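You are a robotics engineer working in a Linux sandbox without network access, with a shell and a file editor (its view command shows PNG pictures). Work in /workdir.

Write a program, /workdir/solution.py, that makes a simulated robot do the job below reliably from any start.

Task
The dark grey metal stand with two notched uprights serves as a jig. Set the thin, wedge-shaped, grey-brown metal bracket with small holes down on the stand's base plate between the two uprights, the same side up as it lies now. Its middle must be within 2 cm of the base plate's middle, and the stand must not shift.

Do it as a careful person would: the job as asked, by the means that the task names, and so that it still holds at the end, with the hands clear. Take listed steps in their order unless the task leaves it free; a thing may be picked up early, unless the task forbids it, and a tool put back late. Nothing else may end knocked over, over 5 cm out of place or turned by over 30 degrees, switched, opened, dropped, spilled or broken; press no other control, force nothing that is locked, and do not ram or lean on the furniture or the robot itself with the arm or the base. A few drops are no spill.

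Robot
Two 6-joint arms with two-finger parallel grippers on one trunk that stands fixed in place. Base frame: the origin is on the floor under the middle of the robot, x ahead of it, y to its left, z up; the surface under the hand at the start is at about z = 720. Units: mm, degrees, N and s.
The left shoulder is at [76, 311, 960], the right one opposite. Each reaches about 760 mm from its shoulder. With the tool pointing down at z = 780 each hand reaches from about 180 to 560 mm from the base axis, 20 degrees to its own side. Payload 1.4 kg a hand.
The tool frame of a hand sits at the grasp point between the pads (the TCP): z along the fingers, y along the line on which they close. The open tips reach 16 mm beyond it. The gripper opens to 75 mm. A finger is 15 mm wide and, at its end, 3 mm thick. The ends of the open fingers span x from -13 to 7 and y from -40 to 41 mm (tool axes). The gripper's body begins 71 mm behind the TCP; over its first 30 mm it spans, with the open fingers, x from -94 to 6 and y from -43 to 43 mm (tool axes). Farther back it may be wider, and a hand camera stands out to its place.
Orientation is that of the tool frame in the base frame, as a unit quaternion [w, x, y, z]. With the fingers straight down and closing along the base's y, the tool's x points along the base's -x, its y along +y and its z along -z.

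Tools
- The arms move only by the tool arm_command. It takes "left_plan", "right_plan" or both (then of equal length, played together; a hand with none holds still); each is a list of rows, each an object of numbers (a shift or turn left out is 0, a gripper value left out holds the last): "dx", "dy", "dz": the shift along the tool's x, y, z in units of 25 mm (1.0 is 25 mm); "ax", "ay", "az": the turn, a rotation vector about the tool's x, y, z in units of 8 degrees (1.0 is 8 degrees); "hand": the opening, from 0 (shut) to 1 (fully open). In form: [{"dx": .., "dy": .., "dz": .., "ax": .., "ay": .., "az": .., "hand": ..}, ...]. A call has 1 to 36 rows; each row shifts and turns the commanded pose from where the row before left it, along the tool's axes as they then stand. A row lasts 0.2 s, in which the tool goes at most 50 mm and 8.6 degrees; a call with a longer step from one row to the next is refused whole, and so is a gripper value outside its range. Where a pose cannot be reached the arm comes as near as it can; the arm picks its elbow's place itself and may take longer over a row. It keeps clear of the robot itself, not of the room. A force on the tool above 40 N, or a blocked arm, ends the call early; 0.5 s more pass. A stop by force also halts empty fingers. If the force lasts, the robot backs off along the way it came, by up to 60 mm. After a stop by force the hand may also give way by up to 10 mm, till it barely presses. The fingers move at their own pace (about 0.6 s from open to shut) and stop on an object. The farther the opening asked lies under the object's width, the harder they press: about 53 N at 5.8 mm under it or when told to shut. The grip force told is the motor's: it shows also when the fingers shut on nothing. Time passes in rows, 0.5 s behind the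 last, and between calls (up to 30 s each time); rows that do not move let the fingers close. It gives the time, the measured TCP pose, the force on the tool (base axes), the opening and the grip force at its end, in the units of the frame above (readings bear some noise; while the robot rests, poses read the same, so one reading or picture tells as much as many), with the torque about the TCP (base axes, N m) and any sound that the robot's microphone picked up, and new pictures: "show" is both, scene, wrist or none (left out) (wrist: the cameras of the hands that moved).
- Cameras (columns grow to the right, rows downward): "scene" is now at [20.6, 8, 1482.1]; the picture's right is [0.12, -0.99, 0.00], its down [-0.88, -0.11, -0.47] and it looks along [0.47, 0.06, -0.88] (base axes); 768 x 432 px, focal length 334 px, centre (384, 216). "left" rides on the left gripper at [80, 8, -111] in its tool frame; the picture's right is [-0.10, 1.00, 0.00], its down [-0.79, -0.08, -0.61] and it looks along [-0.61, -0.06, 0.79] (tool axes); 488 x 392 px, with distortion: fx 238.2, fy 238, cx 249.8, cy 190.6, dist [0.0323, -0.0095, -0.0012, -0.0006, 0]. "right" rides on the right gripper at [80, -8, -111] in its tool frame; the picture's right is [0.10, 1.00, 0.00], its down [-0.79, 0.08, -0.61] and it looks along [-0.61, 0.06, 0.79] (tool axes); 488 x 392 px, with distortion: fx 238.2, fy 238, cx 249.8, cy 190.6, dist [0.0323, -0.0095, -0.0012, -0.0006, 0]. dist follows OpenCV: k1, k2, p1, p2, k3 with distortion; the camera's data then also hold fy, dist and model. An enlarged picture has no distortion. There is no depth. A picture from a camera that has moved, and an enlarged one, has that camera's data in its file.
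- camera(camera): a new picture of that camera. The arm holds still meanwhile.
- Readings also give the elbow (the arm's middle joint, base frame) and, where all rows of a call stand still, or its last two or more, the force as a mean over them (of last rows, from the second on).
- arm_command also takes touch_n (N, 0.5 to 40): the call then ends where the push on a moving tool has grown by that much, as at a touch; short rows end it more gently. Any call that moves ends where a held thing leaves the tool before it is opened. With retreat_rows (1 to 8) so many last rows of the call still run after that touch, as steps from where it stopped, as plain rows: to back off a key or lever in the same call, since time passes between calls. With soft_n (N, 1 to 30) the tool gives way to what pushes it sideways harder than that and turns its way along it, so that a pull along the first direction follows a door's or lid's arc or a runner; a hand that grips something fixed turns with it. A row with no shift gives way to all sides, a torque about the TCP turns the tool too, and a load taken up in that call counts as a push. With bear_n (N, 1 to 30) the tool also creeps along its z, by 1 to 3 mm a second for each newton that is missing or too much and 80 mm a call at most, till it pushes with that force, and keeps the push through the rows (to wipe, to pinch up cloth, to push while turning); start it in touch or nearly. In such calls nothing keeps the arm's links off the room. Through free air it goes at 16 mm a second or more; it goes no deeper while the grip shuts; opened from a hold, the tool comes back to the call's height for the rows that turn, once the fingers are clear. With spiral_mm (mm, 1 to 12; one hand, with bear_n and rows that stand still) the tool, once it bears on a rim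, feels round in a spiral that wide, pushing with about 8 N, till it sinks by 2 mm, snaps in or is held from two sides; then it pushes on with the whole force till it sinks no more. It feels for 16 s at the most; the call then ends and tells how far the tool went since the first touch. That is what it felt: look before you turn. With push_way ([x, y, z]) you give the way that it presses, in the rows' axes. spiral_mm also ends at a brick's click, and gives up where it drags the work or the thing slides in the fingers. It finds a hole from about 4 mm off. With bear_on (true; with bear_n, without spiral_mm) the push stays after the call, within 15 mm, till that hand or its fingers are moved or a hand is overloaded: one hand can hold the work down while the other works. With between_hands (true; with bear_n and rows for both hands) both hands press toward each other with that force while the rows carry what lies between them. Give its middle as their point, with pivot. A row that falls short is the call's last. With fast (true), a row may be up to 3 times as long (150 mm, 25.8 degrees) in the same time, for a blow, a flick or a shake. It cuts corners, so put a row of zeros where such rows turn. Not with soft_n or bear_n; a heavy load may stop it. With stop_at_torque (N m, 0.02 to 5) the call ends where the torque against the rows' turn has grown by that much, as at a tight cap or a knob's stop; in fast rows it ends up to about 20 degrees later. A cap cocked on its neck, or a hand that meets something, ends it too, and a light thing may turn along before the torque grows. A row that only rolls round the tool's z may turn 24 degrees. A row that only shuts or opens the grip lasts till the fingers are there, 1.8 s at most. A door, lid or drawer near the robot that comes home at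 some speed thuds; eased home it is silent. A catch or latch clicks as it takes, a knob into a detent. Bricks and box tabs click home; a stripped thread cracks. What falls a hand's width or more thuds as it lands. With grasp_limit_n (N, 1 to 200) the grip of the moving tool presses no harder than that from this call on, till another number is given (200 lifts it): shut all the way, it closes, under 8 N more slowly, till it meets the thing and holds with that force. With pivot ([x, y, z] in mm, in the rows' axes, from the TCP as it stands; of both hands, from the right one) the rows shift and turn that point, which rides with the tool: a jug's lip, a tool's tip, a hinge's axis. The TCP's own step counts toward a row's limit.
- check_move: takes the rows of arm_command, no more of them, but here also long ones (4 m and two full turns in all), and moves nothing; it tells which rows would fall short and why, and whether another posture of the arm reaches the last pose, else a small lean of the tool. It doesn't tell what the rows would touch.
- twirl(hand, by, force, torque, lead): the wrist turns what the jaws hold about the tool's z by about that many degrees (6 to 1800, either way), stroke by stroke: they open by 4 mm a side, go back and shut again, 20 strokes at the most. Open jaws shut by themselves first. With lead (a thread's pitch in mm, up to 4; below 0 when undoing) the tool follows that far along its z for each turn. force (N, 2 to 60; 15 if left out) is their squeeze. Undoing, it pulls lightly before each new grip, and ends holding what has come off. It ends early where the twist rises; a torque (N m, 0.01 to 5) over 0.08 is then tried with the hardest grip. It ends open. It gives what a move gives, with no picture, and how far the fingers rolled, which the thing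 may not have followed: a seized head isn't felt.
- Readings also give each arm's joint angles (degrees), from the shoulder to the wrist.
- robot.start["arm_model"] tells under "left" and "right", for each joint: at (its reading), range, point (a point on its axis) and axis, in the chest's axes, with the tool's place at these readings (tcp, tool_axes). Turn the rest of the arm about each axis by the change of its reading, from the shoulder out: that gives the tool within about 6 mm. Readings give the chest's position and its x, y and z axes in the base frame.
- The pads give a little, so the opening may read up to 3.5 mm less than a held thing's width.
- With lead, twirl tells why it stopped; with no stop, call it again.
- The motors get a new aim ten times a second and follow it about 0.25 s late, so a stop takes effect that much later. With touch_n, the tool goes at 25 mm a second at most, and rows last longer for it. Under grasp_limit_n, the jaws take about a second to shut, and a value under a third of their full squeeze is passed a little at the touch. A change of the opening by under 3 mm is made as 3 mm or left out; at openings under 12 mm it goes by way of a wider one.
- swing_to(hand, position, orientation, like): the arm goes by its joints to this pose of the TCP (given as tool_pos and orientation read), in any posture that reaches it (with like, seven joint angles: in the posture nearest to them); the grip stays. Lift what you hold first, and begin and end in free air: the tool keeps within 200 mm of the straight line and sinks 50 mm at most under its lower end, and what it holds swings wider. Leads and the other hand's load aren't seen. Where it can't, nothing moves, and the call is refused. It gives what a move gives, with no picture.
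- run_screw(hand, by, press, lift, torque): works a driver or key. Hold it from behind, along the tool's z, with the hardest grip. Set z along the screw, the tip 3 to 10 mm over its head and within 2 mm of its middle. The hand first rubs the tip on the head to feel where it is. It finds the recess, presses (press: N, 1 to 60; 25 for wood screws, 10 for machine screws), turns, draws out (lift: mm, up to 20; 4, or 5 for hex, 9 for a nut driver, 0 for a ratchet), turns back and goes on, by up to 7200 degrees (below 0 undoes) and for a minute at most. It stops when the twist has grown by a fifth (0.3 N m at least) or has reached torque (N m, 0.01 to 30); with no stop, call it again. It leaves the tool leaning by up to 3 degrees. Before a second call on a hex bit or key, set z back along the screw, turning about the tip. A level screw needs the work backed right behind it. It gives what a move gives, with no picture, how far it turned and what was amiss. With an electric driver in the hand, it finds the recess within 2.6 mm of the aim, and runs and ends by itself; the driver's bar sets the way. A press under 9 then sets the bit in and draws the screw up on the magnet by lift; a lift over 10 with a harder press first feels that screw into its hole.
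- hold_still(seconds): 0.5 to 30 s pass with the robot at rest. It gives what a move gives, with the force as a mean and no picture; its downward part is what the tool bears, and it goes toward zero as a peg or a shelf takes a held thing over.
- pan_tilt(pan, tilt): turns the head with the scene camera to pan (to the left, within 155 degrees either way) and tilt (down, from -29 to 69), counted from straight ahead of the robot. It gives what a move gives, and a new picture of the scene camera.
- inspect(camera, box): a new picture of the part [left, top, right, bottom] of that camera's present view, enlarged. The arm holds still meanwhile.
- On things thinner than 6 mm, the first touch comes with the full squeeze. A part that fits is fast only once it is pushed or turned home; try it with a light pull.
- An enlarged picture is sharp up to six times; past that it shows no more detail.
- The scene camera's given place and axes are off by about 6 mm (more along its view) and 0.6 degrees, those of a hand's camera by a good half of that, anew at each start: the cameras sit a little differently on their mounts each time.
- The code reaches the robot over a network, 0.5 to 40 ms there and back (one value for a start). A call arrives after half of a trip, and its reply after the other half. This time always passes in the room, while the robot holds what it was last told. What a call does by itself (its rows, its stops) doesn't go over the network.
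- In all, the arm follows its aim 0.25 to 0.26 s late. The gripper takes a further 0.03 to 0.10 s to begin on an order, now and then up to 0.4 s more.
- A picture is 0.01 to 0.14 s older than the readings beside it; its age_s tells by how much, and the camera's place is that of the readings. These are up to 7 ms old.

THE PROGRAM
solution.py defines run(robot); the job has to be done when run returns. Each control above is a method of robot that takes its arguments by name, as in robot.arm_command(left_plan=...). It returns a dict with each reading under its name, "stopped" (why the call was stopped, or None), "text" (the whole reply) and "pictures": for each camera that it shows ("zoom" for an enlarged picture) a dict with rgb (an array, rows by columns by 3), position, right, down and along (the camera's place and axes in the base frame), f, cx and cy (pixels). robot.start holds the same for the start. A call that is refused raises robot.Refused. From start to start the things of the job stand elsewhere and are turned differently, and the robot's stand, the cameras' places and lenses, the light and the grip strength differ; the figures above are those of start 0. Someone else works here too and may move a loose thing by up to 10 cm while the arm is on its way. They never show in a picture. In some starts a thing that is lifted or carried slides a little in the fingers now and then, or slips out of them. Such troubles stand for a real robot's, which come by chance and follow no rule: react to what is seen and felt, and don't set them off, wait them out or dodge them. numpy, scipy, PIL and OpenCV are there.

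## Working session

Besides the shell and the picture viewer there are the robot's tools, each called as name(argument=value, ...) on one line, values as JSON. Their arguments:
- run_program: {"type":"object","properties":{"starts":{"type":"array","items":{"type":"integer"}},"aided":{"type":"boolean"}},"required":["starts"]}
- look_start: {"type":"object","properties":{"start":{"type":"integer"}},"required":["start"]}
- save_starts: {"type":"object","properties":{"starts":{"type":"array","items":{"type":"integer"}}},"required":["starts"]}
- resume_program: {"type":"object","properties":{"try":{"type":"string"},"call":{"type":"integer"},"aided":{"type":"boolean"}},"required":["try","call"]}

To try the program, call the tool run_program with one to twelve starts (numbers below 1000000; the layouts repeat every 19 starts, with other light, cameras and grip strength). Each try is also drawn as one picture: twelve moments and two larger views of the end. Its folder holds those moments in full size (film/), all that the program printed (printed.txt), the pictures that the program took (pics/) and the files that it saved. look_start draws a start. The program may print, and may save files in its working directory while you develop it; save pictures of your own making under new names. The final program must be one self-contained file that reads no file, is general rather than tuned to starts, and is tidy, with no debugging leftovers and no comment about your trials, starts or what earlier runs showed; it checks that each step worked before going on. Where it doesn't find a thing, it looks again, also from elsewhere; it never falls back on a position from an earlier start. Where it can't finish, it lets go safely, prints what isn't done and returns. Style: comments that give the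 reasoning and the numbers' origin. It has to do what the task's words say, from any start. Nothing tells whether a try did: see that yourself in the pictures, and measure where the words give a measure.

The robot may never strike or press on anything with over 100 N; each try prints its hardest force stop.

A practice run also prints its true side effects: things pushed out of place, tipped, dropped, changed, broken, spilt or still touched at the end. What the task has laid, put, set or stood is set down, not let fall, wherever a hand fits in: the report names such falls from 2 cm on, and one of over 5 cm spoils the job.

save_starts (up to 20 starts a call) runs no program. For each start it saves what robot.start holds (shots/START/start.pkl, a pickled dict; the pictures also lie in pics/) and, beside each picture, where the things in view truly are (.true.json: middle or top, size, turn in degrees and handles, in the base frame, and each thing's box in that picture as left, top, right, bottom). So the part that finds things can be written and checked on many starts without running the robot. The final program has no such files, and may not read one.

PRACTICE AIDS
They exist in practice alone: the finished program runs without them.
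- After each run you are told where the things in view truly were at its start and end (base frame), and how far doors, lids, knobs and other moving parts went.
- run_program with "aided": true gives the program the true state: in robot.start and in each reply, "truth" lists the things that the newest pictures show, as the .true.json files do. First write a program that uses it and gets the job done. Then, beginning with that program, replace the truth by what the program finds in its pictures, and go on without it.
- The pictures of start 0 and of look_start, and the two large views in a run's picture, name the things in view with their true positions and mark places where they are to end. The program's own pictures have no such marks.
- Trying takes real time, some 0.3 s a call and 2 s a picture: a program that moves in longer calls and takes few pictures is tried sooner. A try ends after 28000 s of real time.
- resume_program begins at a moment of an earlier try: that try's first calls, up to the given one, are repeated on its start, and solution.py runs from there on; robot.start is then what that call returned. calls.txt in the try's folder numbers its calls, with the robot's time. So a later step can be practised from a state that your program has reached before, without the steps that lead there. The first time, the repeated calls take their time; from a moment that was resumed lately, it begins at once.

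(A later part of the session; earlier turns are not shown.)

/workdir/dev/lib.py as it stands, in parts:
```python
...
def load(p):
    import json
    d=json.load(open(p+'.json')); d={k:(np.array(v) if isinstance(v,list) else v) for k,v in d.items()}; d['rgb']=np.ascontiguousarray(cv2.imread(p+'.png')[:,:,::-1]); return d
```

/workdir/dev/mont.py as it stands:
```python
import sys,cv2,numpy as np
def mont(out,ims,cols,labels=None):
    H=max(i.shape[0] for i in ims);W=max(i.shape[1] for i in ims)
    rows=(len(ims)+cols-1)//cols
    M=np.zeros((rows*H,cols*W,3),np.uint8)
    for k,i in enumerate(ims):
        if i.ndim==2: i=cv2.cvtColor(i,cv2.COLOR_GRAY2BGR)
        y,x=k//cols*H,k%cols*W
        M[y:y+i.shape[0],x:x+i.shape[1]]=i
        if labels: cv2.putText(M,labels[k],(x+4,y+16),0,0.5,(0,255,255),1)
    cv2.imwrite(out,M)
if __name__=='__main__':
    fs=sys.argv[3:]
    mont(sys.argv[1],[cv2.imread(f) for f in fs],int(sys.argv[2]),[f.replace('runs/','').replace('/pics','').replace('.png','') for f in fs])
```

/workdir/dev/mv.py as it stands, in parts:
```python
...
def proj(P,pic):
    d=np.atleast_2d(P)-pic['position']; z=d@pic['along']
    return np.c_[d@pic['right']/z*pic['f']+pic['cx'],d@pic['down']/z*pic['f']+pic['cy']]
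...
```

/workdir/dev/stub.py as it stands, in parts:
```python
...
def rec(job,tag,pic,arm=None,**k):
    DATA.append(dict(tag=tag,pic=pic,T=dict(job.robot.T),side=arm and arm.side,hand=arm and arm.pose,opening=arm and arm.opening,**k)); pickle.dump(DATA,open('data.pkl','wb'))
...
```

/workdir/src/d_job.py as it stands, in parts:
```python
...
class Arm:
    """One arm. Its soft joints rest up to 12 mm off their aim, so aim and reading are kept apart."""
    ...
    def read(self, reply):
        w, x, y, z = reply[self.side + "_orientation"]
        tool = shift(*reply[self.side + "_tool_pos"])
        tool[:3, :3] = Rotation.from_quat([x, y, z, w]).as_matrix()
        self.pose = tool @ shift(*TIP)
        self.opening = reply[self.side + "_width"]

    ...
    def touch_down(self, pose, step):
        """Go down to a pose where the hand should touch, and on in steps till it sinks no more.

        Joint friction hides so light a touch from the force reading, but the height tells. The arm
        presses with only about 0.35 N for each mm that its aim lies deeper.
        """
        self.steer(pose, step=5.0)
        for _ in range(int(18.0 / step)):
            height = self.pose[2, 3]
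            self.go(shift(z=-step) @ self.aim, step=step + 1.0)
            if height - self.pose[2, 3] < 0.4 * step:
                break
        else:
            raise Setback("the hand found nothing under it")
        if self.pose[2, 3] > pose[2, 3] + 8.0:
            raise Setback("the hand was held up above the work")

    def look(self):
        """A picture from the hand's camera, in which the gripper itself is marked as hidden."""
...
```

```bash
cd /workdir && ls runs/008_start19 runs/008_start19/* | head -60; cat runs/008_start19/printed.txt | head -120; nproc
```

```text
runs/008_start19/calls.txt
runs/008_start19/data.pkl
runs/008_start19/film.png
runs/008_start19/printed.txt
runs/008_start19/solution.py

runs/008_start19:
calls.txt
data.pkl
film
film.png
pics
printed.txt
solution.py

runs/008_start19/film:
00_0s.png
01_10s.png
02_24s.png
03_34s.png
04_44s.png
05_53s.png
06_67s.png
07_78s.png
08_88s.png
09_97s.png
10_111s.png
11_120s.png

runs/008_start19/pics:
000_left.json
000_left.png
000_right.json
000_right.png
000_scene.json
000_scene.png
003_scene.json
003_scene.png
004_zoom.json
004_zoom.png
005_zoom.json
005_zoom.png
006_zoom.json
006_zoom.png
009_left.json
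009_left.png
021_scene.json
021_scene.png
022_zoom.json
022_zoom.png
023_zoom.json
023_zoom.png
024_zoom.json
024_zoom.png
027_right.json
027_right.png
031_right.json
031_right.png
037_scene.json
037_scene.png
  1.6 left 5 [267.2, 340.1, 984.5] [3.8, 0.2, 2.0] 75.0 
  3.3 right 6 [267.1, -342.1, 984.9] [2.8, 0.2, 0.9] 75.0 
SURVEY [626.0, 188.0, 722.0] -135.0 0 [349.0, -160.0, 753.0] -45.0
SLIDE ('left', 35, -55) (np.float64(-120.0), np.float64(-120.0))
  7.6 left 10 [586.0, 205.6, 873.1] [-0.4, 0.1, 1.2] 0.0 
  9.1 left 5 [619.0, 198.7, 783.8] [-6.9, 1.4, 1.2] 0.0 
  10.3 left 3 [630.9, 195.7, 752.8] [0.2, 0.1, 0.2] 0.0 
  11.6 left 4 [632.5, 195.2, 740.5] [2.7, -1.0, 0.7] 0.0 
  12.4 left 1 [632.3, 195.0, 734.8] [-1.5, 0.4, 2.5] 0.0 
      truth b [628.0, 188.0, 722.0] -135.0 0
  13.1 left 1 [634.8, 195.0, 734.1] [-6.3, 1.4, 4.2] 0.0 
      truth b [526.0, 65.0, 722.0] -136.0 0
  17.0 left 17 [531.3, 72.1, 737.1] [4.2, 0.1, 0.7] 0.0 
      truth b [510.0, 64.0, 722.0] -136.0 0
  17.9 left 2 [514.2, 71.9, 737.0] [5.3, -1.9, 0.4] 0.0 
      truth b [498.0, 69.0, 722.0] -135.0 0
  20.2 left 9 [477.4, 78.1, 869.1] [6.0, -3.4, -0.7] 0.0 
  22.7 left 10 [263.0, 339.1, 983.3] [-1.9, -3.3, -3.3] 0.0 
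SURVEY [498.0, 69.0, 722.0] -135.0 0 [349.0, -160.0, 753.0] -45.0
PINCH ('right', 35, -14) [array([498.,  69.]), array([602., -35.]), array([ 413., -224.]), array([ 349., -160.])]
  26.9 right 12 [470.2, 34.8, 876.6] [-6.3, -5.4, -1.8] 26.9 
  28.4 right 5 [500.5, 56.4, 785.6] [-6.3, -5.1, 1.9] 26.9 
  29.1 right 1 [504.7, 58.4, 769.1] [-5.9, -3.4, 0.4] 26.9 
  30.0 right 2 [511.0, 57.8, 752.2] [-7.4, -5.8, 1.7] 26.9 
      truth b [503.0, 72.0, 722.0] -135.0 0
  31.5 right 4 [515.8, 62.3, 747.3] [-3.2, -3.7, 4.0] 26.9 
      truth b [505.0, 74.0, 722.0] -135.0 0
  32.2 right 1 [518.2, 64.3, 746.7] [-4.8, -3.1, 5.8] 26.9 
Starting over: the hand was held up above the work.
      truth b [505.0, 71.0, 722.0] -136.0 0
  34.5 right 9 [489.7, 44.5, 865.6] [5.9, 4.3, -0.4] 26.9 
  37.4 right 12 [263.3, -339.4, 983.7] [1.7, 0.7, -0.7] 26.9 
SURVEY [505.0, 71.0, 722.0] -136.0 0 [349.0, -160.0, 753.0] -45.0
PINCH ('right', 35, -14) [array([505.,  71.]), array([606., -30.]), array([ 413., -224.]), array([ 349., -160.])]
  41.5 right 12 [478.6, 37.4, 873.0] [-6.7, -6.6, -0.3] 26.9 
  43.0 right 5 [507.4, 56.4, 784.2] [-7.5, -6.1, 1.7] 26.9 
  43.7 right 1 [512.1, 58.8, 769.0] [-6.4, -5.1, 2.5] 26.9 
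  44.6 right 2 [519.0, 61.7, 752.4] [-8.5, -6.0, 1.8] 26.9 
      truth b [506.0, 71.0, 722.0] -136.0 0
  46.0 right 4 [523.3, 65.3, 747.4] [2.4, 2.6, 3.9] 26.9 
      truth b [508.0, 73.0, 722.0] -136.0 0
  46.7 right 1 [524.9, 66.4, 747.1] [-0.1, 0.6, 3.7] 26.9 
Starting over: the hand was held up above the work.
      truth b [501.0, 68.0, 722.0] -136.0 0
  49.0 right 9 [495.8, 47.8, 865.2] [6.2, 4.4, -1.3] 26.9 
  51.9 right 12 [265.0, -338.2, 983.1] [0.4, 1.3, -0.6] 26.9 
SURVEY [501.0, 68.0, 722.0] -136.0 0 [349.0, -160.0, 753.0] -45.0
PINCH ('right', 35, -14) [array([501.,  68.]), array([603., -34.]), array([ 413., -224.]), array([ 349., -160.])]
  56.0 right 12 [475.9, 34.8, 873.8] [0.0, 0.2, 0.0] 26.9 
  57.5 right 5 [505.4, 53.5, 785.0] [-2.7, -1.5, 1.3] 26.9 
  58.2 right 1 [509.4, 55.7, 768.5] [-4.4, -2.6, 1.8] 26.9 
  59.1 right 2 [512.7, 57.5, 753.0] [-5.3, -4.7, 2.2] 26.9 
      truth b [505.0, 71.0, 722.0] -136.0 0
  60.5 right 4 [517.0, 61.0, 747.3] [-5.5, -3.0, 4.4] 26.9 
      truth b [508.0, 73.0, 722.0] -136.0 0
  61.2 right 1 [520.0, 63.8, 746.9] [-5.1, -5.1, 5.5] 26.9 
Starting over: the hand was held up above the work.
      truth b [504.0, 69.0, 722.0] -137.0 0
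  63.5 right 9 [491.4, 45.5, 865.6] [8.0, 5.7, 0.1] 26.9 
  66.4 right 12 [265.4, -340.2, 984.1] [-2.2, 1.8, -3.4] 26.9 
SURVEY [504.0, 69.0, 722.0] -137.0 0 [349.0, -160.0, 753.0] -45.0
PINCH ('right', 35, -14) [array([504.,  69.]), array([605., -32.]), array([ 413., -224.]), array([ 349., -160.])]
  70.5 right 12 [476.2, 35.4, 875.2] [-6.5, -7.0, -0.7] 26.9 
  72.0 right 5 [506.9, 56.4, 785.6] [-7.0, -6.1, 1.5] 26.9 
  72.8 right 1 [512.8, 59.3, 771.0] [-8.9, -5.7, 1.4] 26.9 
  73.8 right 2 [517.4, 57.9, 753.1] [-2.0, -1.8, 1.5] 26.9 
      truth b [505.0, 70.0, 722.0] -137.0 0
  75.1 right 4 [522.2, 62.5, 747.4] [0.7, 0.6, 4.2] 26.9 
      truth b [507.0, 71.0, 722.0] -137.0 0
  75.8 right 1 [523.9, 64.1, 746.6] [-0.5, -1.5, 4.7] 26.9 
Starting over: the hand was held up above the work.
      truth b [502.0, 66.0, 722.0] -138.0 0
  78.2 right 9 [495.2, 47.3, 866.5] [6.5, 4.7, 0.1] 26.9 
  81.1 right 12 [266.9, -338.7, 982.8] [2.9, -1.0, 1.4] 26.9 
SURVEY [502.0, 66.0, 722.0] -138.0 0 [349.0, -160.0, 753.0] -45.0
PINCH ('right', 35, -14) [array([502.,  66.]), array([602., -34.]), array([ 413., -224.]), array([ 349., -160.])]
  85.2 right 12 [477.8, 33.2, 877.9] [0.9, -0.2, 0.0] 26.9 
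  86.7 right 5 [506.1, 52.7, 786.6] [-6.8, -5.4, 1.8] 26.9 
  87.5 right 1 [511.4, 55.7, 770.0] [-3.6, -2.4, 2.1] 26.9 
  88.4 right 2 [514.8, 55.0, 753.2] [-6.3, -4.2, 2.6] 26.9 
      truth b [503.0, 66.0, 722.0] -138.0 0
  89.8 right 4 [518.5, 58.8, 747.1] [-1.8, -0.6, 3.5] 26.9 
      truth b [505.0, 68.0, 722.0] -138.0 0
  90.5 right 1 [520.4, 60.4, 746.3] [-5.5, -4.8, 5.9] 26.9 
Starting over: the hand was held up above the work.
      truth b [501.0, 64.0, 722.0] -138.0 0
  92.8 right 9 [491.5, 44.0, 866.7] [4.9, 3.8, 0.5] 26.9 
  95.7 right 12 [265.3, -337.7, 984.3] [1.7, -0.2, -0.9] 26.9 
SURVEY [501.0, 64.0, 722.0] -138.0 0 [349.0, -160.0, 753.0] -45.0
PINCH ('right', 35, -14) [array([501.,  64.]), array([601., -36.]), array([ 413., -224.]), array([ 349., -160.])]
  99.8 right 12 [475.1, 29.3, 875.1] [-7.8, -6.3, -0.5] 26.9 
  101.3 right 5 [504.1, 50.2, 785.0] [-8.1, -5.7, 1.4] 26.9 
  102.1 right 1 [508.4, 53.1, 770.1] [-6.4, -4.8, 1.4] 26.9 
  103.0 right 2 [513.3, 51.9, 751.9] [-5.6, -4.3, 1.5] 26.9 
      truth b [504.0, 66.0, 722.0] -138.0 0
  104.4 right 4 [517.4, 56.1, 746.8] [-5.7, -3.4, 3.6] 26.9 
      truth b [508.0, 69.0, 722.0] -138.0 0
  105.1 right 1 [521.2, 59.2, 746.6] [-4.1, -2.8, 5.1] 26.9 
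Starting over: the hand was held up above the work.
      truth b [507.0, 65.0, 722.0] -139.0 0
  107.4 right 9 [491.9, 41.8, 865.8] [6.3, 3.6, -0.2] 26.9 
  110.3 right 12 [265.3, -336.6, 985.4] [2.1, 0.9, -0.5] 26.9 
SURVEY [507.0, 65.0, 722.0] -139.0 0 [349.0, -160.0, 753.0] -45.0
PINCH ('right', 35, -14) [array([507.,  65.]), array([604., -32.]), array([ 413., -224.]), array([ 349., -160.])]
  114.4 right 12 [478.4, 30.1, 875.9] [-3.7, -4.0, 1.6] 26.9 
  116.0 right 5 [509.1, 50.6, 786.6] [-7.9, -6.0, 0.4] 26.9 
  116.7 right 1 [516.1, 54.9, 770.9] [-8.9, -5.1, 1.7] 26.9 
  117.6 right 2 [519.7, 54.8, 754.0] [-2.5, -0.5, 1.9] 26.9 
      truth b [509.0, 66.0, 722.0] -139.0 0
  119.0 right 4 [523.6, 57.5, 747.1] [-0.7, 1.1, 2.4] 26.9 
      truth b [511.0, 68.0, 722.0] -139.0 0
  119.7 right 1 [525.2, 58.6, 746.5] [-3.2, -2.0, 5.4] 26.9 
Starting over: the hand was held up above the work.
Not done
2
```

```bash
cd /workdir && python3 - <<'E'
import pickle,glob,numpy as np
for f in sorted(glob.glob('runs/008_*/data.pkl')):
    D=pickle.load(open(f,'rb'))
    print(f,' '.join(d['tag'] for d in D))
D=pickle.load(open('runs/008_start20/data.pkl','rb'))
for d in D[:8]:
    print(d['tag'],{k:(v.shape if hasattr(v,'shape') and k=='rgb' else v) for k,v in d['pic'].items()})
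print(D[0]['T'])
E
```

```text
runs/008_start19/data.pkl scene over zb zs hb scene over zb zs hb hb scene over zb zs hb hb scene over zb zs hb hb scene over zb zs hb hb scene over zb zs hb hb scene over zb zs hb hb scene over zb zs hb hb
runs/008_start20/data.pkl scene over zb zs hb scene over zb zs hb hb grip grip grip scene over zb zs
runs/008_start21/data.pkl scene over zb zs hb scene over zb zs hb hb grip grip grip scene over zb zs
runs/008_start22/data.pkl scene over zb zs hb scene over zb zs hb hb grip grip grip scene over zb zs
runs/008_start23/data.pkl scene over zb zs hb hb grip grip grip scene over zb zs
runs/008_start24/data.pkl scene over zb zs hb hb grip grip grip scene over zb zs
runs/008_start25/data.pkl scene over zb zs hb hb grip grip grip scene over zb zs
runs/008_start26/data.pkl scene over zb zs hb hb grip grip grip scene over zb zs
runs/008_start27/data.pkl scene over zb zs hb hb grip grip grip scene over zb zs
runs/008_start28/data.pkl scene over zb zs hb scene over zb zs hb hb grip grip grip scene over zb zs
runs/008_start29/data.pkl scene over zb zs hb hb grip grip grip scene over zb zs
runs/008_start30/data.pkl scene over zb zs hb scene over zb zs hb hb grip grip grip scene over zb zs
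scene {'position': array([  23.6,   -0. , 1484.5]), 'right': array([ 3.e-04, -1.e+00,  0.e+00]), 'down': array([-8.658e-01, -2.000e-04, -5.004e-01]), 'along': array([ 5.004e-01,  1.000e-04, -8.658e-01]), 'f': 336.6, 'cx': 384.0, 'cy': 216.0, 'age_s': 0.072, 'rgb': (432, 768, 3)}
over {'position': array([  23.6,   -0. , 1484.5]), 'right': array([ 3.e-04, -1.e+00,  0.e+00]), 'down': array([-8.658e-01, -3.000e-04, -5.004e-01]), 'along': array([ 5.004e-01,  2.000e-04, -8.658e-01]), 'f': 741.9, 'cx': 385.1, 'cy': 205.0, 'age_s': 0.092, 'rgb': (432, 768, 3)}
zb {'position': array([  23.6,   -0. , 1484.5]), 'right': array([ 3.e-04, -1.e+00,  0.e+00]), 'down': array([-8.658e-01, -3.000e-04, -5.004e-01]), 'along': array([ 5.004e-01,  2.000e-04, -8.658e-01]), 'f': 2693.0, 'cx': 704.0, 'cy': 664.0, 'age_s': 0.079, 'rgb': (432, 768, 3)}
zs {'position': array([  23.6,   -0. , 1484.5]), 'right': array([ 3.e-04, -1.e+00,  0.e+00]), 'down': array([-8.658e-01, -3.000e-04, -5.004e-01]), 'along': array([ 5.004e-01,  2.000e-04, -8.658e-01]), 'f': 1359.1, 'cx': 125.6, 'cy': 84.8, 'age_s': 0.076, 'rgb': (432, 768, 3)}
hb {'position': array([560. ,  76.1, 870.3]), 'right': array([-0.7534,  0.327 , -0.5706]), 'down': array([-0.0484,  0.8377,  0.544 ]), 'along': array([ 0.6559,  0.4374, -0.6153]), 'f': 238.2, 'cx': 249.8, 'cy': 190.6, 'fy': 238.0, 'dist': array([ 0.0323, -0.0095, -0.0012, -0.0006,  0.    ]), 'model': 'radial', 'age_s': 0.065, 'rgb': (392, 488, 3)}
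scene {'position': array([  23.6,   -0. , 1484.5]), 'right': array([ 4.e-04, -1.e+00,  0.e+00]), 'down': array([-8.658e-01, -3.000e-04, -5.004e-01]), 'along': array([ 5.004e-01,  2.000e-04, -8.658e-01]), 'f': 336.6, 'cx': 384.0, 'cy': 216.0, 'age_s': 0.069, 'rgb': (432, 768, 3)}
over {'position': array([  23.6,   -0. , 1484.5]), 'right': array([ 4.e-04, -1.e+00,  0.e+00]), 'down': array([-8.658e-01, -3.000e-04, -5.004e-01]), 'along': array([ 5.004e-01,  2.000e-04, -8.658e-01]), 'f': 741.9, 'cx': 385.1, 'cy': 205.0, 'age_s': 0.079, 'rgb': (432, 768, 3)}
zb {'position': array([  23.6,   -0. , 1484.5]), 'right': array([ 4.e-04, -1.e+00,  0.e+00]), 'down': array([-8.658e-01, -3.000e-04, -5.004e-01]), 'along': array([ 5.004e-01,  2.000e-04, -8.658e-01]), 'f': 2596.8, 'cx': 276.0, 'cy': 532.3, 'age_s': 0.076, 'rgb': (432, 768, 3)}
{'b': {'name': 'bent shield plate', 'centre': [657.0, 114.0, 722.0], 'size': [90.0, 56.0, 5.0], 'yaw': -135.0, 'tilt': 0, 'foot_top_z': [720.0, 725.0]}, 's': {'name': 'soldering iron rest', 'centre': [361.0, -144.0, 753.0], 'size': [70.0, 200.0, 67.0], 'yaw': -45.0, 'tilt': 0, 'foot_top_z': [720.0, 787.0]}}
```

```bash
cd /workdir && python3 - <<'E'
s=open('dev/stub.py').read()
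s=s.replace("import pickle\nDATA=[]","import pickle,builtins\nLOG=open('log.txt','w')\ndef print(*a): builtins.print(*a,file=LOG,flush=True)\nDATA=[]")
s+='''
_so=Arm.set_opening
def set_opening(a,o):
    class J: robot=a.robot
    rec(J,'pre%d'%o,a.look().pic,a); _so(a,o); rec(J,'post%d'%o,a.look().pic,a)
Arm.set_opening=set_opening
'''
open('dev/stub.py','w').write(s)
d=open('src/d_job.py').read()
d=d.replace("pose[2, 3] + 8.0","pose[2, 3] + 15.0")
open('src/d_job.py','w').write(d)
E
cat src/a_head.py src/c_plan.py src/d_job.py dev/stub.py > solution.py
```

```text
(no output)
```

run_program(starts=[31,32,33,34,35,36,37,38,39,40,41,42], aided=true)

```text
start 31: the program ran to its end; ended at 49 s after 49 calls; force stops 0; side effects: none; picture: runs/009_start31/film.png
truly, at the start (base frame, mm): bent shield plate middle [600.0, 97.0, 722.0], turned -135.0 degrees; soldering iron rest middle [387.0, -124.0, 753.0], turned -45.0 degrees; solder sucker plunger middle [518.0, -295.0, 730.0], slid to -0.0 (shut 0.0, open 36.0); blue solder sucker middle [595.0, -218.0, 730.0], turned -135.0 degrees; red meter probe middle [457.0, -378.0, 727.0], turned -135.0 degrees; black meter probe middle [485.0, -406.0, 727.0], turned -135.0 degrees; block battery middle [679.0, -240.0, 744.0], turned -125.0 degrees; small flux brush middle [690.0, -97.0, 724.0], turned -133.0 degrees; red test lead middle [509.0, -472.0, 725.0]; flux tin lid middle [728.0, -134.0, 739.0], turned -135.0 degrees; multimeter dial middle [678.0, -367.0, 757.0], turned to 0.0 degrees (shut 0.0, open 180.0); tin of flux paste middle [728.0, -134.0, 730.0], turned -135.0 degrees; black test lead middle [545.0, -489.0, 724.0]; teal multimeter middle [686.0, -375.0, 741.0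], turned -135.0 degrees
truly, at the end (base frame, mm): bent shield plate middle [394.0, -128.0, 730.0], turned -128.0 degrees; soldering iron rest middle [387.0, -124.0, 753.0], turned -45.0 degrees; red meter probe middle [457.0, -378.0, 727.0], turned -135.0 degrees; black meter probe middle [485.0, -406.0, 727.0], turned -135.0 degrees; solder sucker plunger middle [518.0, -295.0, 730.0], slid to -0.0 (shut 0.0, open 36.0); red test lead middle [509.0, -472.0, 725.0]; solder sucker release button middle [554.0, -259.0, 743.0], slid to -0.0 (shut 0.0, open 3.0); black test lead middle [545.0, -489.0, 724.0]; blue solder sucker middle [595.0, -218.0, 730.0], turned -135.0 degrees
truly, parts that move: solder sucker plunger slides from 0 (shut) to 36 (open) mm: -0 at the start, -0 to -0 on the way, -0 at the end; multimeter dial turns from 0 (shut) to 180 (open) degrees: 0 at the start, 0 to 0 on the way, 0 at the end; solder sucker release button slides from 0 (shut) to 3 (open) mm: -0 at the start, -0 to -0 on the way, -0 at the end

start 32: the program ran to its end; ended at 32 s after 37 calls; force stops 0; side effects: none; picture: runs/009_start32/film.png
truly, at the start (base frame, mm): bent shield plate middle [465.0, -30.0, 722.0], turned -135.0 degrees; soldering iron rest middle [381.0, -170.0, 753.0], turned -45.0 degrees; solder sucker release button middle [518.0, -295.0, 743.0], slid to -0.0 (shut 0.0, open 3.0); solder sucker plunger middle [482.0, -331.0, 730.0], slid to -0.0 (shut 0.0, open 36.0); blue solder sucker middle [560.0, -253.0, 730.0], turned -135.0 degrees; red meter probe middle [422.0, -413.0, 727.0], turned -135.0 degrees; black meter probe middle [450.0, -441.0, 727.0], turned -135.0 degrees; block battery middle [643.0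, -276.0, 744.0], turned -125.0 degrees; small flux brush middle [655.0, -132.0, 724.0], turned -133.0 degrees; red test lead middle [473.0, -507.0, 725.0]; flux tin lid middle [693.0, -170.0, 739.0], turned -135.0 degrees; multimeter dial middle [643.0, -402.0, 757.0], turned to 0.0 degrees (shut 0.0, open 180.0); tin of flux paste middle [693.0, -170.0, 730.0], turned -135.0 degrees; black test lead middle [509.0, -525.0, 724.0]; teal multimeter middle [651.0, -410.0, 741.0], turned -135.0 degrees
truly, at the end (base frame, mm): bent shield plate middle [379.0, -168.0, 730.0], turned -130.0 degrees; soldering iron rest middle [381.0, -170.0, 753.0], turned -45.0 degrees; red meter probe middle [422.0, -413.0, 727.0], turned -135.0 degrees; black meter probe middle [450.0, -441.0, 727.0], turned -135.0 degrees; solder sucker plunger middle [482.0, -331.0, 730.0], slid to -0.0 (shut 0.0, open 36.0); solder sucker release button middle [518.0, -295.0, 743.0], slid to -0.0 (shut 0.0, open 3.0); red test lead middle [473.0, -507.0, 725.0]; blue solder sucker middle [560.0, -253.0, 730.0], turned -135.0 degrees; black test lead middle [509.0, -525.0, 724.0]; multimeter dial middle [643.0, -402.0, 757.0], turned to 0.0 degrees (shut 0.0, open 180.0)
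truly, parts that move: solder sucker release button slides from 0 (shut) to 3 (open) mm: -0 at the start, -0 to -0 on the way, -0 at the end; solder sucker plunger slides from 0 (shut) to 36 (open) mm: -0 at the start, -0 to -0 on the way, -0 at the end; multimeter dial turns from 0 (shut) to 180 (open) degrees: 0 at the start, 0 to 0 on the way, 0 at the end

start 33: the program ran to its end; ended at 31 s after 36 calls; force stops 0; side effects: none; picture: runs/009_start33/film.png
truly, at the start (base frame, mm): bent shield plate middle [503.0, 66.0, 722.0], turned -135.0 degrees; soldering iron rest middle [464.0, -119.0, 753.0], turned -45.0 degrees; solder sucker plunger middle [553.0, -260.0, 730.0], slid to -0.0 (shut 0.0, open 36.0); red meter probe middle [493.0, -342.0, 727.0], turned -135.0 degrees; black meter probe middle [521.0, -370.0, 727.0], turned -135.0 degrees; blue solder sucker middle [630.0, -183.0, 730.0], turned -135.0 degrees; red test lead middle [544.0, -437.0, 725.0]; block battery middle [714.0, -205.0, 744.0], turned -125.0 degrees; black test lead middle [580.0, -454.0, 724.0]; multimeter dial middle [713.0, -332.0, 757.0], turned to 0.0 degrees (shut 0.0, open 180.0)
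truly, at the end (base frame, mm): bent shield plate middle [464.0, -124.0, 730.0], turned -131.0 degrees; soldering iron rest middle [464.0, -119.0, 753.0], turned -45.0 degrees; red meter probe middle [493.0, -342.0, 727.0], turned -135.0 degrees; black meter probe middle [521.0, -370.0, 727.0], turned -135.0 degrees; solder sucker plunger middle [553.0, -260.0, 730.0], slid to -0.0 (shut 0.0, open 36.0); red test lead middle [544.0, -437.0, 725.0]; solder sucker release button middle [589.0, -224.0, 743.0], slid to -0.0 (shut 0.0, open 3.0); black test lead middle [580.0, -454.0, 724.0]
truly, parts that move: solder sucker plunger slides from 0 (shut) to 36 (open) mm: -0 at the start, -0 to -0 on the way, -0 at the end; multimeter dial turns from 0 (shut) to 180 (open) degrees: 0 at the start, 0 to 0 on the way, 0 at the end; solder sucker release button slides from 0 (shut) to 3 (open) mm: -0 at the start, -0 to -0 on the way, -0 at the end

start 34: the program ran to its end; ended at 41 s after 44 calls; force stops 0; side effects: shield plate on the floor; shield plate was dropped, not set down; picture: runs/009_start34/film.png
truly, at the start (base frame, mm): bent shield plate middle [628.0, 93.0, 722.0], turned -135.0 degrees; soldering iron rest middle [501.0, -97.0, 753.0], turned -45.0 degrees; solder sucker plunger middle [553.0, -331.0, 730.0], slid to -0.0 (shut 0.0, open 36.0); blue solder sucker middle [631.0, -253.0, 730.0], turned -135.0 degrees; red meter probe middle [493.0, -413.0, 727.0], turned -135.0 degrees
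truly, at the end (base frame, mm): bent shield plate middle [619.0, -122.0, 2.0], turned -109.0 degrees; soldering iron rest middle [501.0, -97.0, 753.0], turned -45.0 degrees; red meter probe middle [493.0, -413.0, 727.0], turned -135.0 degrees; black meter probe middle [521.0, -441.0, 727.0], turned -135.0 degrees; solder sucker plunger middle [553.0, -331.0, 730.0], slid to -0.0 (shut 0.0, open 36.0); solder sucker release button middle [589.0, -295.0, 743.0], slid to -0.0 (shut 0.0, open 3.0); red test lead middle [544.0, -507.0, 725.0]; blue solder sucker middle [631.0, -253.0, 730.0], turned -135.0 degrees; black test lead middle [580.0, -524.0, 724.0]
truly, parts that move: solder sucker plunger slides from 0 (shut) to 36 (open) mm: -0 at the start, -0 to -0 on the way, -0 at the end; solder sucker release button slides from 0 (shut) to 3 (open) mm: -0 at the start, -0 to -0 on the way, -0 at the end

start 35: the program ran to its end; ended at 50 s after 52 calls; force stops 0; side effects: none; picture: runs/009_start35/film.png
truly, at the start (base frame, mm): bent shield plate middle [604.0, -10.0, 722.0], turned -135.0 degrees; soldering iron rest middle [522.0, -180.0, 753.0], turned -45.0 degrees; solder sucker plunger middle [482.0, -331.0, 730.0], slid to -0.0 (shut 0.0, open 36.0); blue solder sucker middle [560.0, -253.0, 730.0], turned -135.0 degrees; red meter probe middle [422.0, -413.0, 727.0], turned -135.0 degrees; black meter probe middle [450.0, -441.0, 727.0], turned -135.0 degrees; block battery middle [643.0, -276.0, 744.0], turned -125.0 degrees; small flux brush middle [655.0, -132.0, 724.0], turned -133.0 degrees; flux tin lid middle [693.0, -170.0, 739.0], turned -135.0 degrees; multimeter dial middle [643.0, -402.0, 757.0],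 turned to 0.0 degrees (shut 0.0, open 180.0); red test lead middle [473.0, -507.0, 725.0]; tin of flux paste middle [693.0, -170.0, 730.0], turned -135.0 degrees; teal multimeter middle [651.0, -410.0, 741.0], turned -135.0 degrees; black test lead middle [509.0, -525.0, 724.0]; reel of solder wire middle [741.0, -300.0, 737.0], turned -135.0 degrees
truly, at the end (base frame, mm): bent shield plate middle [520.0, -181.0, 730.0], turned -133.0 degrees; soldering iron rest middle [522.0, -180.0, 753.0], turned -45.0 degrees; red meter probe middle [422.0, -413.0, 727.0], turned -135.0 degrees; black meter probe middle [450.0, -441.0, 727.0], turned -135.0 degrees; solder sucker plunger middle [482.0, -331.0, 730.0], slid to -0.0 (shut 0.0, open 36.0); solder sucker release button middle [518.0, -295.0, 743.0], slid to -0.0 (shut 0.0, open 3.0); red test lead middle [473.0, -507.0, 725.0]; blue solder sucker middle [560.0, -253.0, 730.0], turned -135.0 degrees; black test lead middle [509.0, -525.0, 724.0]; multimeter dial middle [643.0, -402.0, 757.0], turned to 0.0 degrees (shut 0.0, open 180.0)
truly, parts that move: solder sucker plunger slides from 0 (shut) to 36 (open) mm: -0 at the start, -0 to -0 on the way, -0 at the end; multimeter dial turns from 0 (shut) to 180 (open) degrees: 0 at the start, 0 to 0 on the way, 0 at the end; solder sucker release button slides from 0 (shut) to 3 (open) mm: -0 at the start, -0 to -0 on the way, -0 at the end; red strip switch turns from -12 (shut) to 12 (open) degrees: -12 at the start, -12 to -12 on the way, -12 at the end

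start 36: the program ran to its end; ended at 47 s after 49 calls; force stops 0; side effects: none; picture: runs/009_start36/film.png
truly, at the start (base frame, mm): bent shield plate middle [588.0, -59.0, 722.0], turned -135.0 degrees; soldering iron rest middle [453.0, -179.0, 753.0], turned -45.0 degrees; red meter probe middle [457.0, -378.0, 727.0], turned -135.0 degrees; solder sucker plunger middle [518.0, -295.0, 730.0], slid to -0.0 (shut 0.0, open 36.0); black meter probe middle [485.0, -406.0, 727.0], turned -135.0 degrees; blue solder sucker middle [595.0, -218.0, 730.0], turned -135.0 degrees; red test lead middle [509.0, -472.0, 725.0]; black test lead middle [545.0, -489.0, 724.0]; block battery middle [679.0, -240.0, 744.0], turned -125.0 degrees; multimeter dial middle [678.0, -367.0, 757.0], turned to 0.0 degrees (shut 0.0, open 180.0); teal multimeter middle [686.0, -375.0, 741.0], turned -135.0 degrees
truly, at the end (base frame, mm): bent shield plate middle [460.0, -182.0, 730.0], turned -130.0 degrees; soldering iron rest middle [453.0, -179.0, 753.0], turned -45.0 degrees; red meter probe middle [457.0, -378.0, 727.0], turned -135.0 degrees; black meter probe middle [485.0, -406.0, 727.0], turned -135.0 degrees; solder sucker plunger middle [518.0, -295.0, 730.0], slid to -0.0 (shut 0.0, open 36.0); red test lead middle [509.0, -472.0, 725.0]; solder sucker release button middle [554.0, -259.0, 743.0], slid to -0.0 (shut 0.0, open 3.0); black test lead middle [545.0, -489.0, 724.0]; blue solder sucker middle [595.0, -218.0, 730.0], turned -135.0 degrees
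truly, parts that move: solder sucker plunger slides from 0 (shut) to 36 (open) mm: -0 at the start, -0 to -0 on the way, -0 at the end; multimeter dial turns from 0 (shut) to 180 (open) degrees: 0 at the start, 0 to 0 on the way, 0 at the end; solder sucker release button slides from 0 (shut) to 3 (open) mm: -0 at the start, -0 to -0 on the way, -0 at the end

start 37: the program ran to its end; ended at 49 s after 51 calls; force stops 0; side effects: none; picture: runs/009_start37/film.png
truly, at the start (base frame, mm): bent shield plate middle [600.0, 72.0, 722.0], turned -135.0 degrees; soldering iron rest middle [533.0, -130.0, 753.0], turned -45.0 degrees
truly, at the end (base frame, mm): bent shield plate middle [533.0, -130.0, 730.0], turned -132.0 degrees; soldering iron rest middle [533.0, -130.0, 753.0], turned -45.0 degrees; red meter probe middle [493.0, -413.0, 727.0], turned -135.0 degrees; black meter probe middle [521.0, -441.0, 727.0], turned -135.0 degrees; solder sucker plunger middle [553.0, -331.0, 730.0], slid to -0.0 (shut 0.0, open 36.0); solder sucker release button middle [589.0, -295.0, 743.0], slid to -0.0 (shut 0.0, open 3.0); red test lead middle [544.0, -507.0, 725.0]; blue solder sucker middle [630.0, -253.0, 730.0], turned -135.0 degrees; black test lead middle [580.0, -525.0, 724.0]
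truly, parts that move: solder sucker plunger slides from 0 (shut) to 36 (open) mm: -0 at the start, -0 to -0 on the way, -0 at the end; solder sucker release button slides from 0 (shut) to 3 (open) mm: -0 at the start, -0 to -0 on the way, -0 at the end; red strip switch turns from -12 (shut) to 12 (open) degrees: -12 at the start, -12 to -12 on the way, -12 at the end; multimeter dial turns from 0 (shut) to 180 (open) degrees: 0 at the start, 0 to 0 on the way, 0 at the end

start 38: the program ran to its end; ended at 52 s after 50 calls; force stops 0; side effects: none; picture: runs/009_start38/film.png
truly, at the start (base frame, mm): bent shield plate middle [626.0, 188.0, 722.0], turned -135.0 degrees; soldering iron rest middle [349.0, -160.0, 753.0], turned -45.0 degrees; solder sucker release button middle [518.0, -224.0, 743.0], slid to -0.0 (shut 0.0, open 3.0); solder sucker plunger middle [482.0, -260.0, 730.0], slid to -0.0 (shut 0.0, open 36.0); blue solder sucker middle [560.0, -183.0, 730.0], turned -135.0 degrees; red meter probe middle [422.0, -342.0, 727.0], turned -135.0 degrees; black meter probe middle [450.0, -370.0, 727.0], turned -135.0 degrees; block battery middle [643.0, -205.0, 744.0], turned -125.0 degrees; small flux brush middle [655.0, -61.0, 724.0], turned -133.0 degrees; flux tin lid middle [693.0, -99.0, 739.0], turned -135.0 degrees; tin of flux paste middle [693.0, -99.0, 730.0], turned -135.0 degrees; multimeter dial middle [643.0, -332.0, 757.0], turned to 0.0 degrees (shut 0.0, open 180.0); red test lead middle [473.0, -437.0, 725.0]; teal multimeter middle [651.0, -339.0, 741.0], turned -135.0 degrees; black test lead middle [509.0, -454.0, 724.0]; reel of solder wire middle [741.0, -229.0, 737.0], turned -135.0 degrees
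truly, at the end (base frame, mm): bent shield plate middle [353.0, -165.0, 730.0], turned -137.0 degrees; soldering iron rest middle [349.0, -160.0, 753.0], turned -45.0 degrees; red meter probe middle [422.0, -342.0, 727.0], turned -135.0 degrees; black meter probe middle [450.0, -370.0, 727.0], turned -135.0 degrees; solder sucker plunger middle [482.0, -260.0, 730.0], slid to -0.0 (shut 0.0, open 36.0); red test lead middle [473.0, -437.0, 725.0]; black test lead middle [509.0, -454.0, 724.0]; blue solder sucker middle [560.0, -183.0, 730.0], turned -135.0 degrees; multimeter dial middle [643.0, -332.0, 757.0], turned to 0.0 degrees (shut 0.0, open 180.0)
truly, parts that move: solder sucker release button slides from 0 (shut) to 3 (open) mm: -0 at the start, -0 to -0 on the way, -0 at the end; solder sucker plunger slides from 0 (shut) to 36 (open) mm: -0 at the start, -0 to -0 on the way, -0 at the end; multimeter dial turns from 0 (shut) to 180 (open) degrees: 0 at the start, 0 to 0 on the way, 0 at the end; red strip switch turns from -12 (shut) to 12 (open) degrees: -12 at the start, -12 to -12 on the way, -12 at the end

start 39: the program ran to its end; ended at 50 s after 49 calls; force stops 0; side effects: none; picture: runs/009_start39/film.png
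truly, at the start (base frame, mm): bent shield plate middle [657.0, 114.0, 722.0], turned -135.0 degrees; soldering iron rest middle [361.0, -144.0, 753.0], turned -45.0 degrees; solder sucker release button middle [518.0, -295.0, 743.0], slid to -0.0 (shut 0.0, open 3.0); solder sucker plunger middle [482.0, -331.0, 730.0], slid to -0.0 (shut 0.0, open 36.0); blue solder sucker middle [560.0, -253.0, 730.0], turned -135.0 degrees; red meter probe middle [422.0, -413.0, 727.0], turned -135.0 degrees; small flux brush middle [655.0, -132.0, 724.0], turned -133.0 degrees; block battery middle [643.0, -276.0, 744.0], turned -125.0 degrees; black meter probe middle [450.0, -441.0, 727.0], turned -135.0 degrees; flux tin lid middle [693.0, -170.0, 739.0], turned -135.0 degrees; tin of flux paste middle [693.0, -170.0, 730.0], turned -135.0 degrees; multimeter dial middle [643.0, -402.0, 757.0], turned to 0.0 degrees (shut 0.0, open 180.0); red test lead middle [473.0, -507.0, 725.0]; teal multimeter middle [651.0, -410.0, 741.0], turned -135.0 degrees; reel of solder wire middle [741.0, -300.0, 737.0], turned -135.0 degrees; black test lead middle [509.0, -525.0, 724.0]
truly, at the end (base frame, mm): bent shield plate middle [364.0, -146.0, 730.0], turned -130.0 degrees; soldering iron rest middle [361.0, -144.0, 753.0], turned -45.0 degrees; red meter probe middle [422.0, -413.0, 727.0], turned -135.0 degrees; black meter probe middle [450.0, -441.0, 727.0], turned -135.0 degrees; solder sucker plunger middle [482.0, -331.0, 730.0], slid to -0.0 (shut 0.0, open 36.0); red test lead middle [473.0, -507.0, 725.0]; blue solder sucker middle [560.0, -253.0, 730.0], turned -135.0 degrees; black test lead middle [509.0, -525.0, 724.0]; multimeter dial middle [643.0, -402.0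, 757.0], turned to 0.0 degrees (shut 0.0, open 180.0)
truly, parts that move: solder sucker release button slides from 0 (shut) to 3 (open) mm: -0 at the start, -0 to -0 on the way, -0 at the end; solder sucker plunger slides from 0 (shut) to 36 (open) mm: -0 at the start, -0 to -0 on the way, -0 at the end; multimeter dial turns from 0 (shut) to 180 (open) degrees: 0 at the start, 0 to 0 on the way, 0 at the end; red strip switch turns from -12 (shut) to 12 (open) degrees: -12 at the start, -12 to -12 on the way, -12 at the end

start 40: the program ran to its end; ended at 50 s after 49 calls; force stops 0; side effects: none; picture: runs/009_start40/film.png
truly, at the start (base frame, mm): bent shield plate middle [595.0, 120.0, 722.0], turned -135.0 degrees; soldering iron rest middle [347.0, -156.0, 753.0], turned -45.0 degrees; solder sucker plunger middle [482.0, -331.0, 730.0], slid to -0.0 (shut 0.0, open 36.0); blue solder sucker middle [560.0, -253.0, 730.0], turned -135.0 degrees; red meter probe middle [422.0, -413.0, 727.0], turned -135.0 degrees; black meter probe middle [450.0, -441.0, 727.0], turned -135.0 degrees; block battery middle [643.0, -276.0, 744.0], turned -125.0 degrees
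truly, at the end (base frame, mm): bent shield plate middle [348.0, -161.0, 730.0], turned -128.0 degrees; soldering iron rest middle [347.0, -156.0, 753.0], turned -45.0 degrees; red meter probe middle [422.0, -413.0, 727.0], turned -135.0 degrees; black meter probe middle [450.0, -441.0, 727.0], turned -135.0 degrees; solder sucker plunger middle [482.0, -331.0, 730.0], slid to -0.0 (shut 0.0, open 36.0); red test lead middle [473.0, -507.0, 725.0]; blue solder sucker middle [560.0, -253.0, 730.0], turned -135.0 degrees; black test lead middle [509.0, -525.0, 724.0]; multimeter dial middle [643.0, -402.0, 757.0], turned to 0.0 degrees (shut 0.0, open 180.0)
truly, parts that move: solder sucker plunger slides from 0 (shut) to 36 (open) mm: -0 at the start, -0 to -0 on the way, -0 at the end; multimeter dial turns from 0 (shut) to 180 (open) degrees: 0 at the start, 0 to 0 on the way, 0 at the end; solder sucker release button slides from 0 (shut) to 3 (open) mm: -0 at the start, -0 to -0 on the way, -0 at the end; red strip switch turns from -12 (shut) to 12 (open) degrees: -12 at the start, -12 to -12 on the way, -12 at the end

start 41: the program ran to its end; ended at 48 s after 51 calls; force stops 0; side effects: none; picture: runs/009_start41/film.png
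truly, at the start (base frame, mm): bent shield plate middle [596.0, 111.0, 722.0], turned -135.0 degrees; soldering iron rest middle [598.0, -93.0, 753.0], turned -45.0 degrees; solder sucker plunger middle [589.0, -295.0, 730.0], slid to -0.0 (shut 0.0, open 36.0); red meter probe middle [528.0, -377.0, 727.0], turned -135.0 degrees; solder sucker release button middle [625.0, -259.0, 743.0], slid to -0.0 (shut 0.0, open 3.0)
truly, at the end (base frame, mm): bent shield plate middle [595.0, -94.0, 730.0], turned -130.0 degrees; soldering iron rest middle [598.0, -93.0, 753.0], turned -45.0 degrees; red meter probe middle [528.0, -377.0, 727.0], turned -135.0 degrees; black meter probe middle [556.0, -406.0, 727.0], turned -135.0 degrees; solder sucker plunger middle [589.0, -295.0, 730.0], slid to -0.0 (shut 0.0, open 36.0); red test lead middle [580.0, -472.0, 725.0]; solder sucker release button middle [625.0, -259.0, 743.0], slid to -0.0 (shut 0.0, open 3.0)
truly, parts that move: solder sucker plunger slides from 0 (shut) to 36 (open) mm: -0 at the start, -0 to -0 on the way, -0 at the end; solder sucker release button slides from 0 (shut) to 3 (open) mm: -0 at the start, -0 to -0 on the way, -0 at the end; multimeter dial turns from 0 (shut) to 180 (open) degrees: 0 at the start, 0 to 0 on the way, 0 at the end

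start 42: the program ran to its end; ended at 32 s after 37 calls; force stops 0; side effects: none; picture: runs/009_start42/film.png
truly, at the start (base frame, mm): bent shield plate middle [490.0, -5.0, 722.0], turned -135.0 degrees; soldering iron rest middle [321.0, -154.0, 753.0], turned -45.0 degrees; solder sucker release button middle [483.0, -259.0, 743.0], slid to -0.0 (shut 0.0, open 3.0); solder sucker plunger middle [447.0, -295.0, 730.0], slid to -0.0 (shut 0.0, open 36.0); blue solder sucker middle [524.0, -218.0, 730.0], turned -135.0 degrees; red meter probe middle [387.0, -378.0, 727.0], turned -135.0 degrees; black meter probe middle [415.0, -406.0, 727.0], turned -135.0 degrees; block battery middle [608.0, -240.0, 744.0], turned -125.0 degrees; multimeter dial middle [607.0, -367.0, 757.0], turned to 0.0 degrees (shut 0.0, open 180.0); red test lead middle [438.0, -472.0, 725.0]; small flux brush middle [619.0, -97.0, 724.0], turned -133.0 degrees; flux tin lid middle [658.0, -134.0, 739.0], turned -135.0 degrees; teal multimeter middle [615.0, -375.0, 741.0], turned -135.0 degrees; tin of flux paste middle [658.0, -134.0, 730.0], turned -135.0 degrees; black test lead middle [474.0, -489.0, 724.0]; reel of solder wire middle [705.0, -264.0, 737.0], turned -135.0 degrees
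truly, at the end (base frame, mm): bent shield plate middle [317.0, -155.0, 730.0], turned -132.0 degrees; soldering iron rest middle [321.0, -154.0, 753.0], turned -45.0 degrees; red meter probe middle [387.0, -378.0, 727.0], turned -135.0 degrees; black meter probe middle [415.0, -406.0, 727.0], turned -135.0 degrees; solder sucker plunger middle [447.0, -295.0, 730.0], slid to -0.0 (shut 0.0, open 36.0); solder sucker release button middle [483.0, -259.0, 743.0], slid to -0.0 (shut 0.0, open 3.0); red test lead middle [438.0, -472.0, 725.0]; black test lead middle [474.0, -489.0, 724.0]; blue solder sucker middle [524.0, -218.0, 730.0], turned -135.0 degrees; multimeter dial middle [607.0, -367.0, 757.0], turned to 0.0 degrees (shut 0.0, open 180.0); teal multimeter middle [615.0, -375.0, 741.0], turned -135.0 degrees; block battery middle [608.0, -240.0, 744.0], turned -125.0 degrees
truly, parts that move: solder sucker release button slides from 0 (shut) to 3 (open) mm: -0 at the start, -0 to -0 on the way, -0 at the end; solder sucker plunger slides from 0 (shut) to 36 (open) mm: -0 at the start, -0 to -0 on the way, -0 at the end; multimeter dial turns from 0 (shut) to 180 (open) degrees: 0 at the start, 0 to 0 on the way, 0 at the end
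```

```bash
cd /workdir && cat runs/009_start34/log.txt; cat runs/009_start34/printed.txt
```

```text
  1.8 left 6 [268.4, 340.4, 984.7] [3.2, 0.7, 1.4] 74.9 
  3.5 right 6 [267.5, -339.3, 985.8] [2.5, 0.7, 0.7] 74.9 
SURVEY [628.0, 93.0, 722.0] -135.0 0 [501.0, -97.0, 753.0] -45.0
SLIDE ('left', 35, -64) (np.float64(-120.0), np.float64(-20.0))
  7.8 left 11 [590.7, 117.4, 874.2] [-10.6, 4.2, -1.1] 0.0 
  9.4 left 5 [623.5, 105.5, 785.2] [-13.9, 5.1, 2.0] 0.0 
  10.6 left 3 [631.8, 102.5, 751.7] [-14.4, 5.7, 3.5] 0.0 
  12.0 left 4 [635.3, 99.1, 744.5] [1.1, 0.2, 1.6] 0.0 
      truth b [629.0, 93.0, 722.0] -135.0 0
  12.7 left 1 [636.8, 98.3, 743.7] [-1.4, 0.7, 3.9] 0.0 
      truth b [529.0, 70.0, 722.0] -135.0 0
  15.8 left 13 [533.5, 73.3, 743.6] [5.5, -1.3, 1.1] 0.0 
      truth b [516.0, 74.0, 635.0] -131.0 102
  16.8 left 2 [501.8, 83.6, 731.9] [0.7, 0.1, 0.6] 0.0 
      truth b [619.0, -122.0, 2.0] -109.0 0
  19.1 left 9 [464.9, 97.4, 868.5] [4.9, -2.0, -1.0] 0.0 
  21.4 left 9 [265.0, 339.2, 983.4] [1.3, 0.0, -1.6] 0.0 
SURVEY [619.0, -122.0, 2.0] -109.0 0 [501.0, -97.0, 753.0] -45.0
Starting over: neither hand can reach the bracket.
SURVEY [619.0, -122.0, 2.0] -109.0 0 [501.0, -97.0, 753.0] -45.0
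Starting over: neither hand can reach the bracket.
SURVEY [619.0, -122.0, 2.0] -109.0 0 [501.0, -97.0, 753.0] -45.0
Starting over: neither hand can reach the bracket.
SURVEY [619.0, -122.0, 2.0] -109.0 0 [501.0, -97.0, 753.0] -45.0
Starting over: neither hand can reach the bracket.
SURVEY [619.0, -122.0, 2.0] -109.0 0 [501.0, -97.0, 753.0] -45.0
Starting over: neither hand can reach the bracket.
SURVEY [619.0, -122.0, 2.0] -109.0 0 [501.0, -97.0, 753.0] -45.0
Starting over: neither hand can reach the bracket.
SURVEY [619.0, -122.0, 2.0] -109.0 0 [501.0, -97.0, 753.0] -45.0
Starting over: neither hand can reach the bracket.
Not done
```

View /workdir/runs/009_start34/film.png

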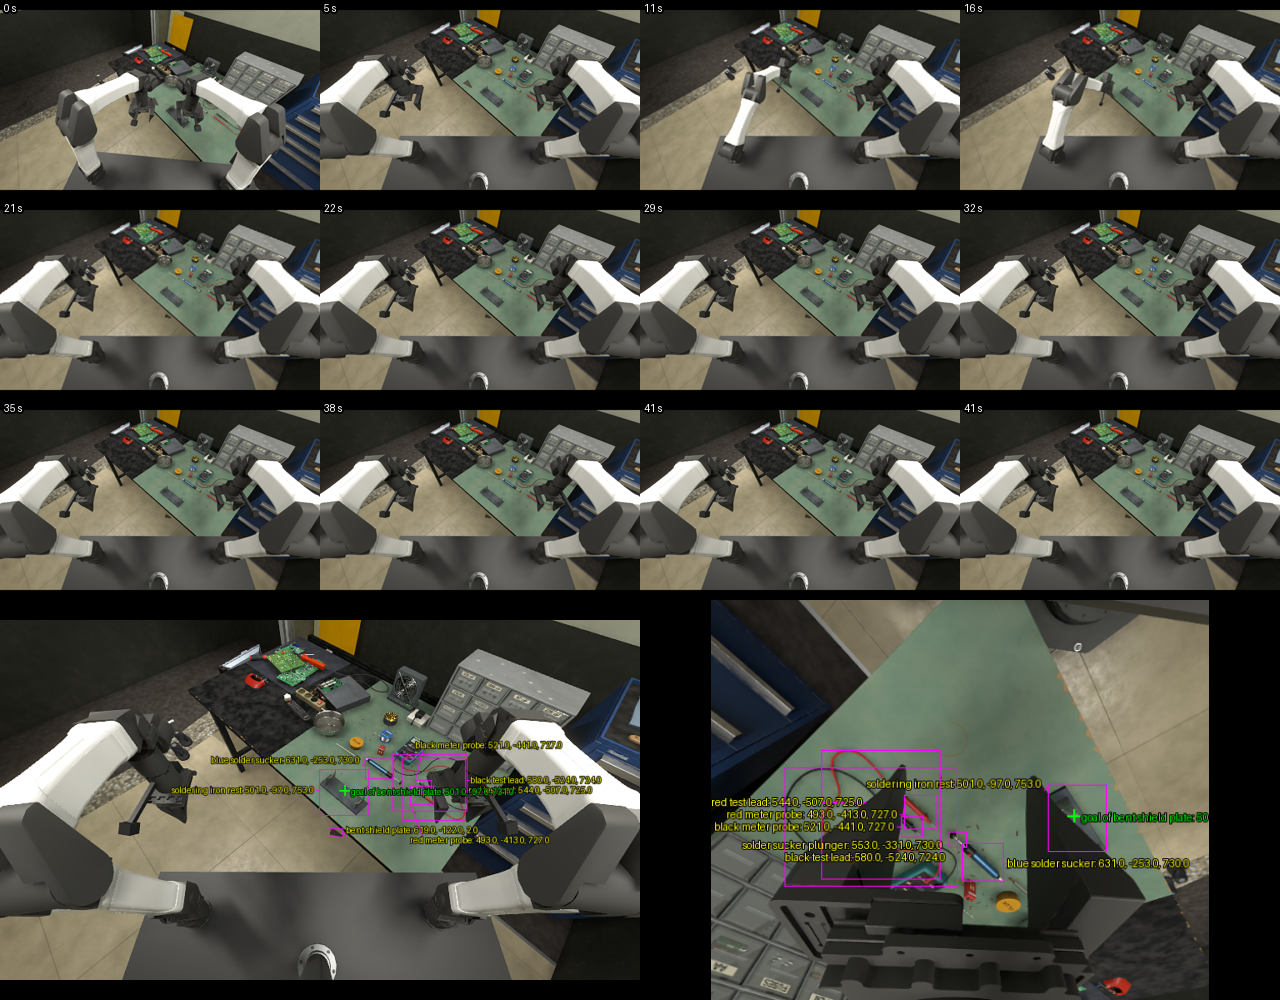

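```bash
cd /workdir && cat > dev/data.py <<'E'
import pickle,glob,numpy as np,cv2,sys
sys.path.insert(0,'dev')
from mont import mont
def runs(pat='runs/00[89]_*/data.pkl'):
    out={}
    for f in sorted(glob.glob(pat)):
        out[f.split('/')[1]]=pickle.load(open(f,'rb'))
    return out
E
python3 - <<'E'
import sys; sys.path.insert(0,'dev')
from data import *
from mv import proj
R=runs()
ims=[];lab=[]
for k,D in list(R.items())[:20]:
    pic=D[1]['pic']
    xs=np.arange(900,150,-2.);ys=np.arange(400,-450,-2.)
    X,Y=np.meshgrid(xs,ys,indexing='ij')
    uv=proj(np.c_[X.ravel(),Y.ravel(),np.full(X.size,720)],pic).reshape(*X.shape,2).astype(np.float32)
    t=cv2.remap(pic['rgb'],uv[...,0],uv[...,1],cv2.INTER_LINEAR)[:,:,::-1].copy()
    ims.append(t);lab.append(k)
mont('v/tops.png',ims[:12],4,lab[:12]);mont('v/tops2.png',ims[12:],4,lab[12:])
E
```

```text
Traceback (most recent call last):
  File "<stdin>", line 10, in <module>
  File "/workdir/dev/mv.py", line 25, in proj
    d=np.atleast_2d(P)-pic['position']; z=d@pic['along']
      ^^
NameError: name 'np' is not defined
```

View /workdir/v/tops.png

```text
The path /workdir/v/tops.png does not exist. Please provide a valid path.
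```

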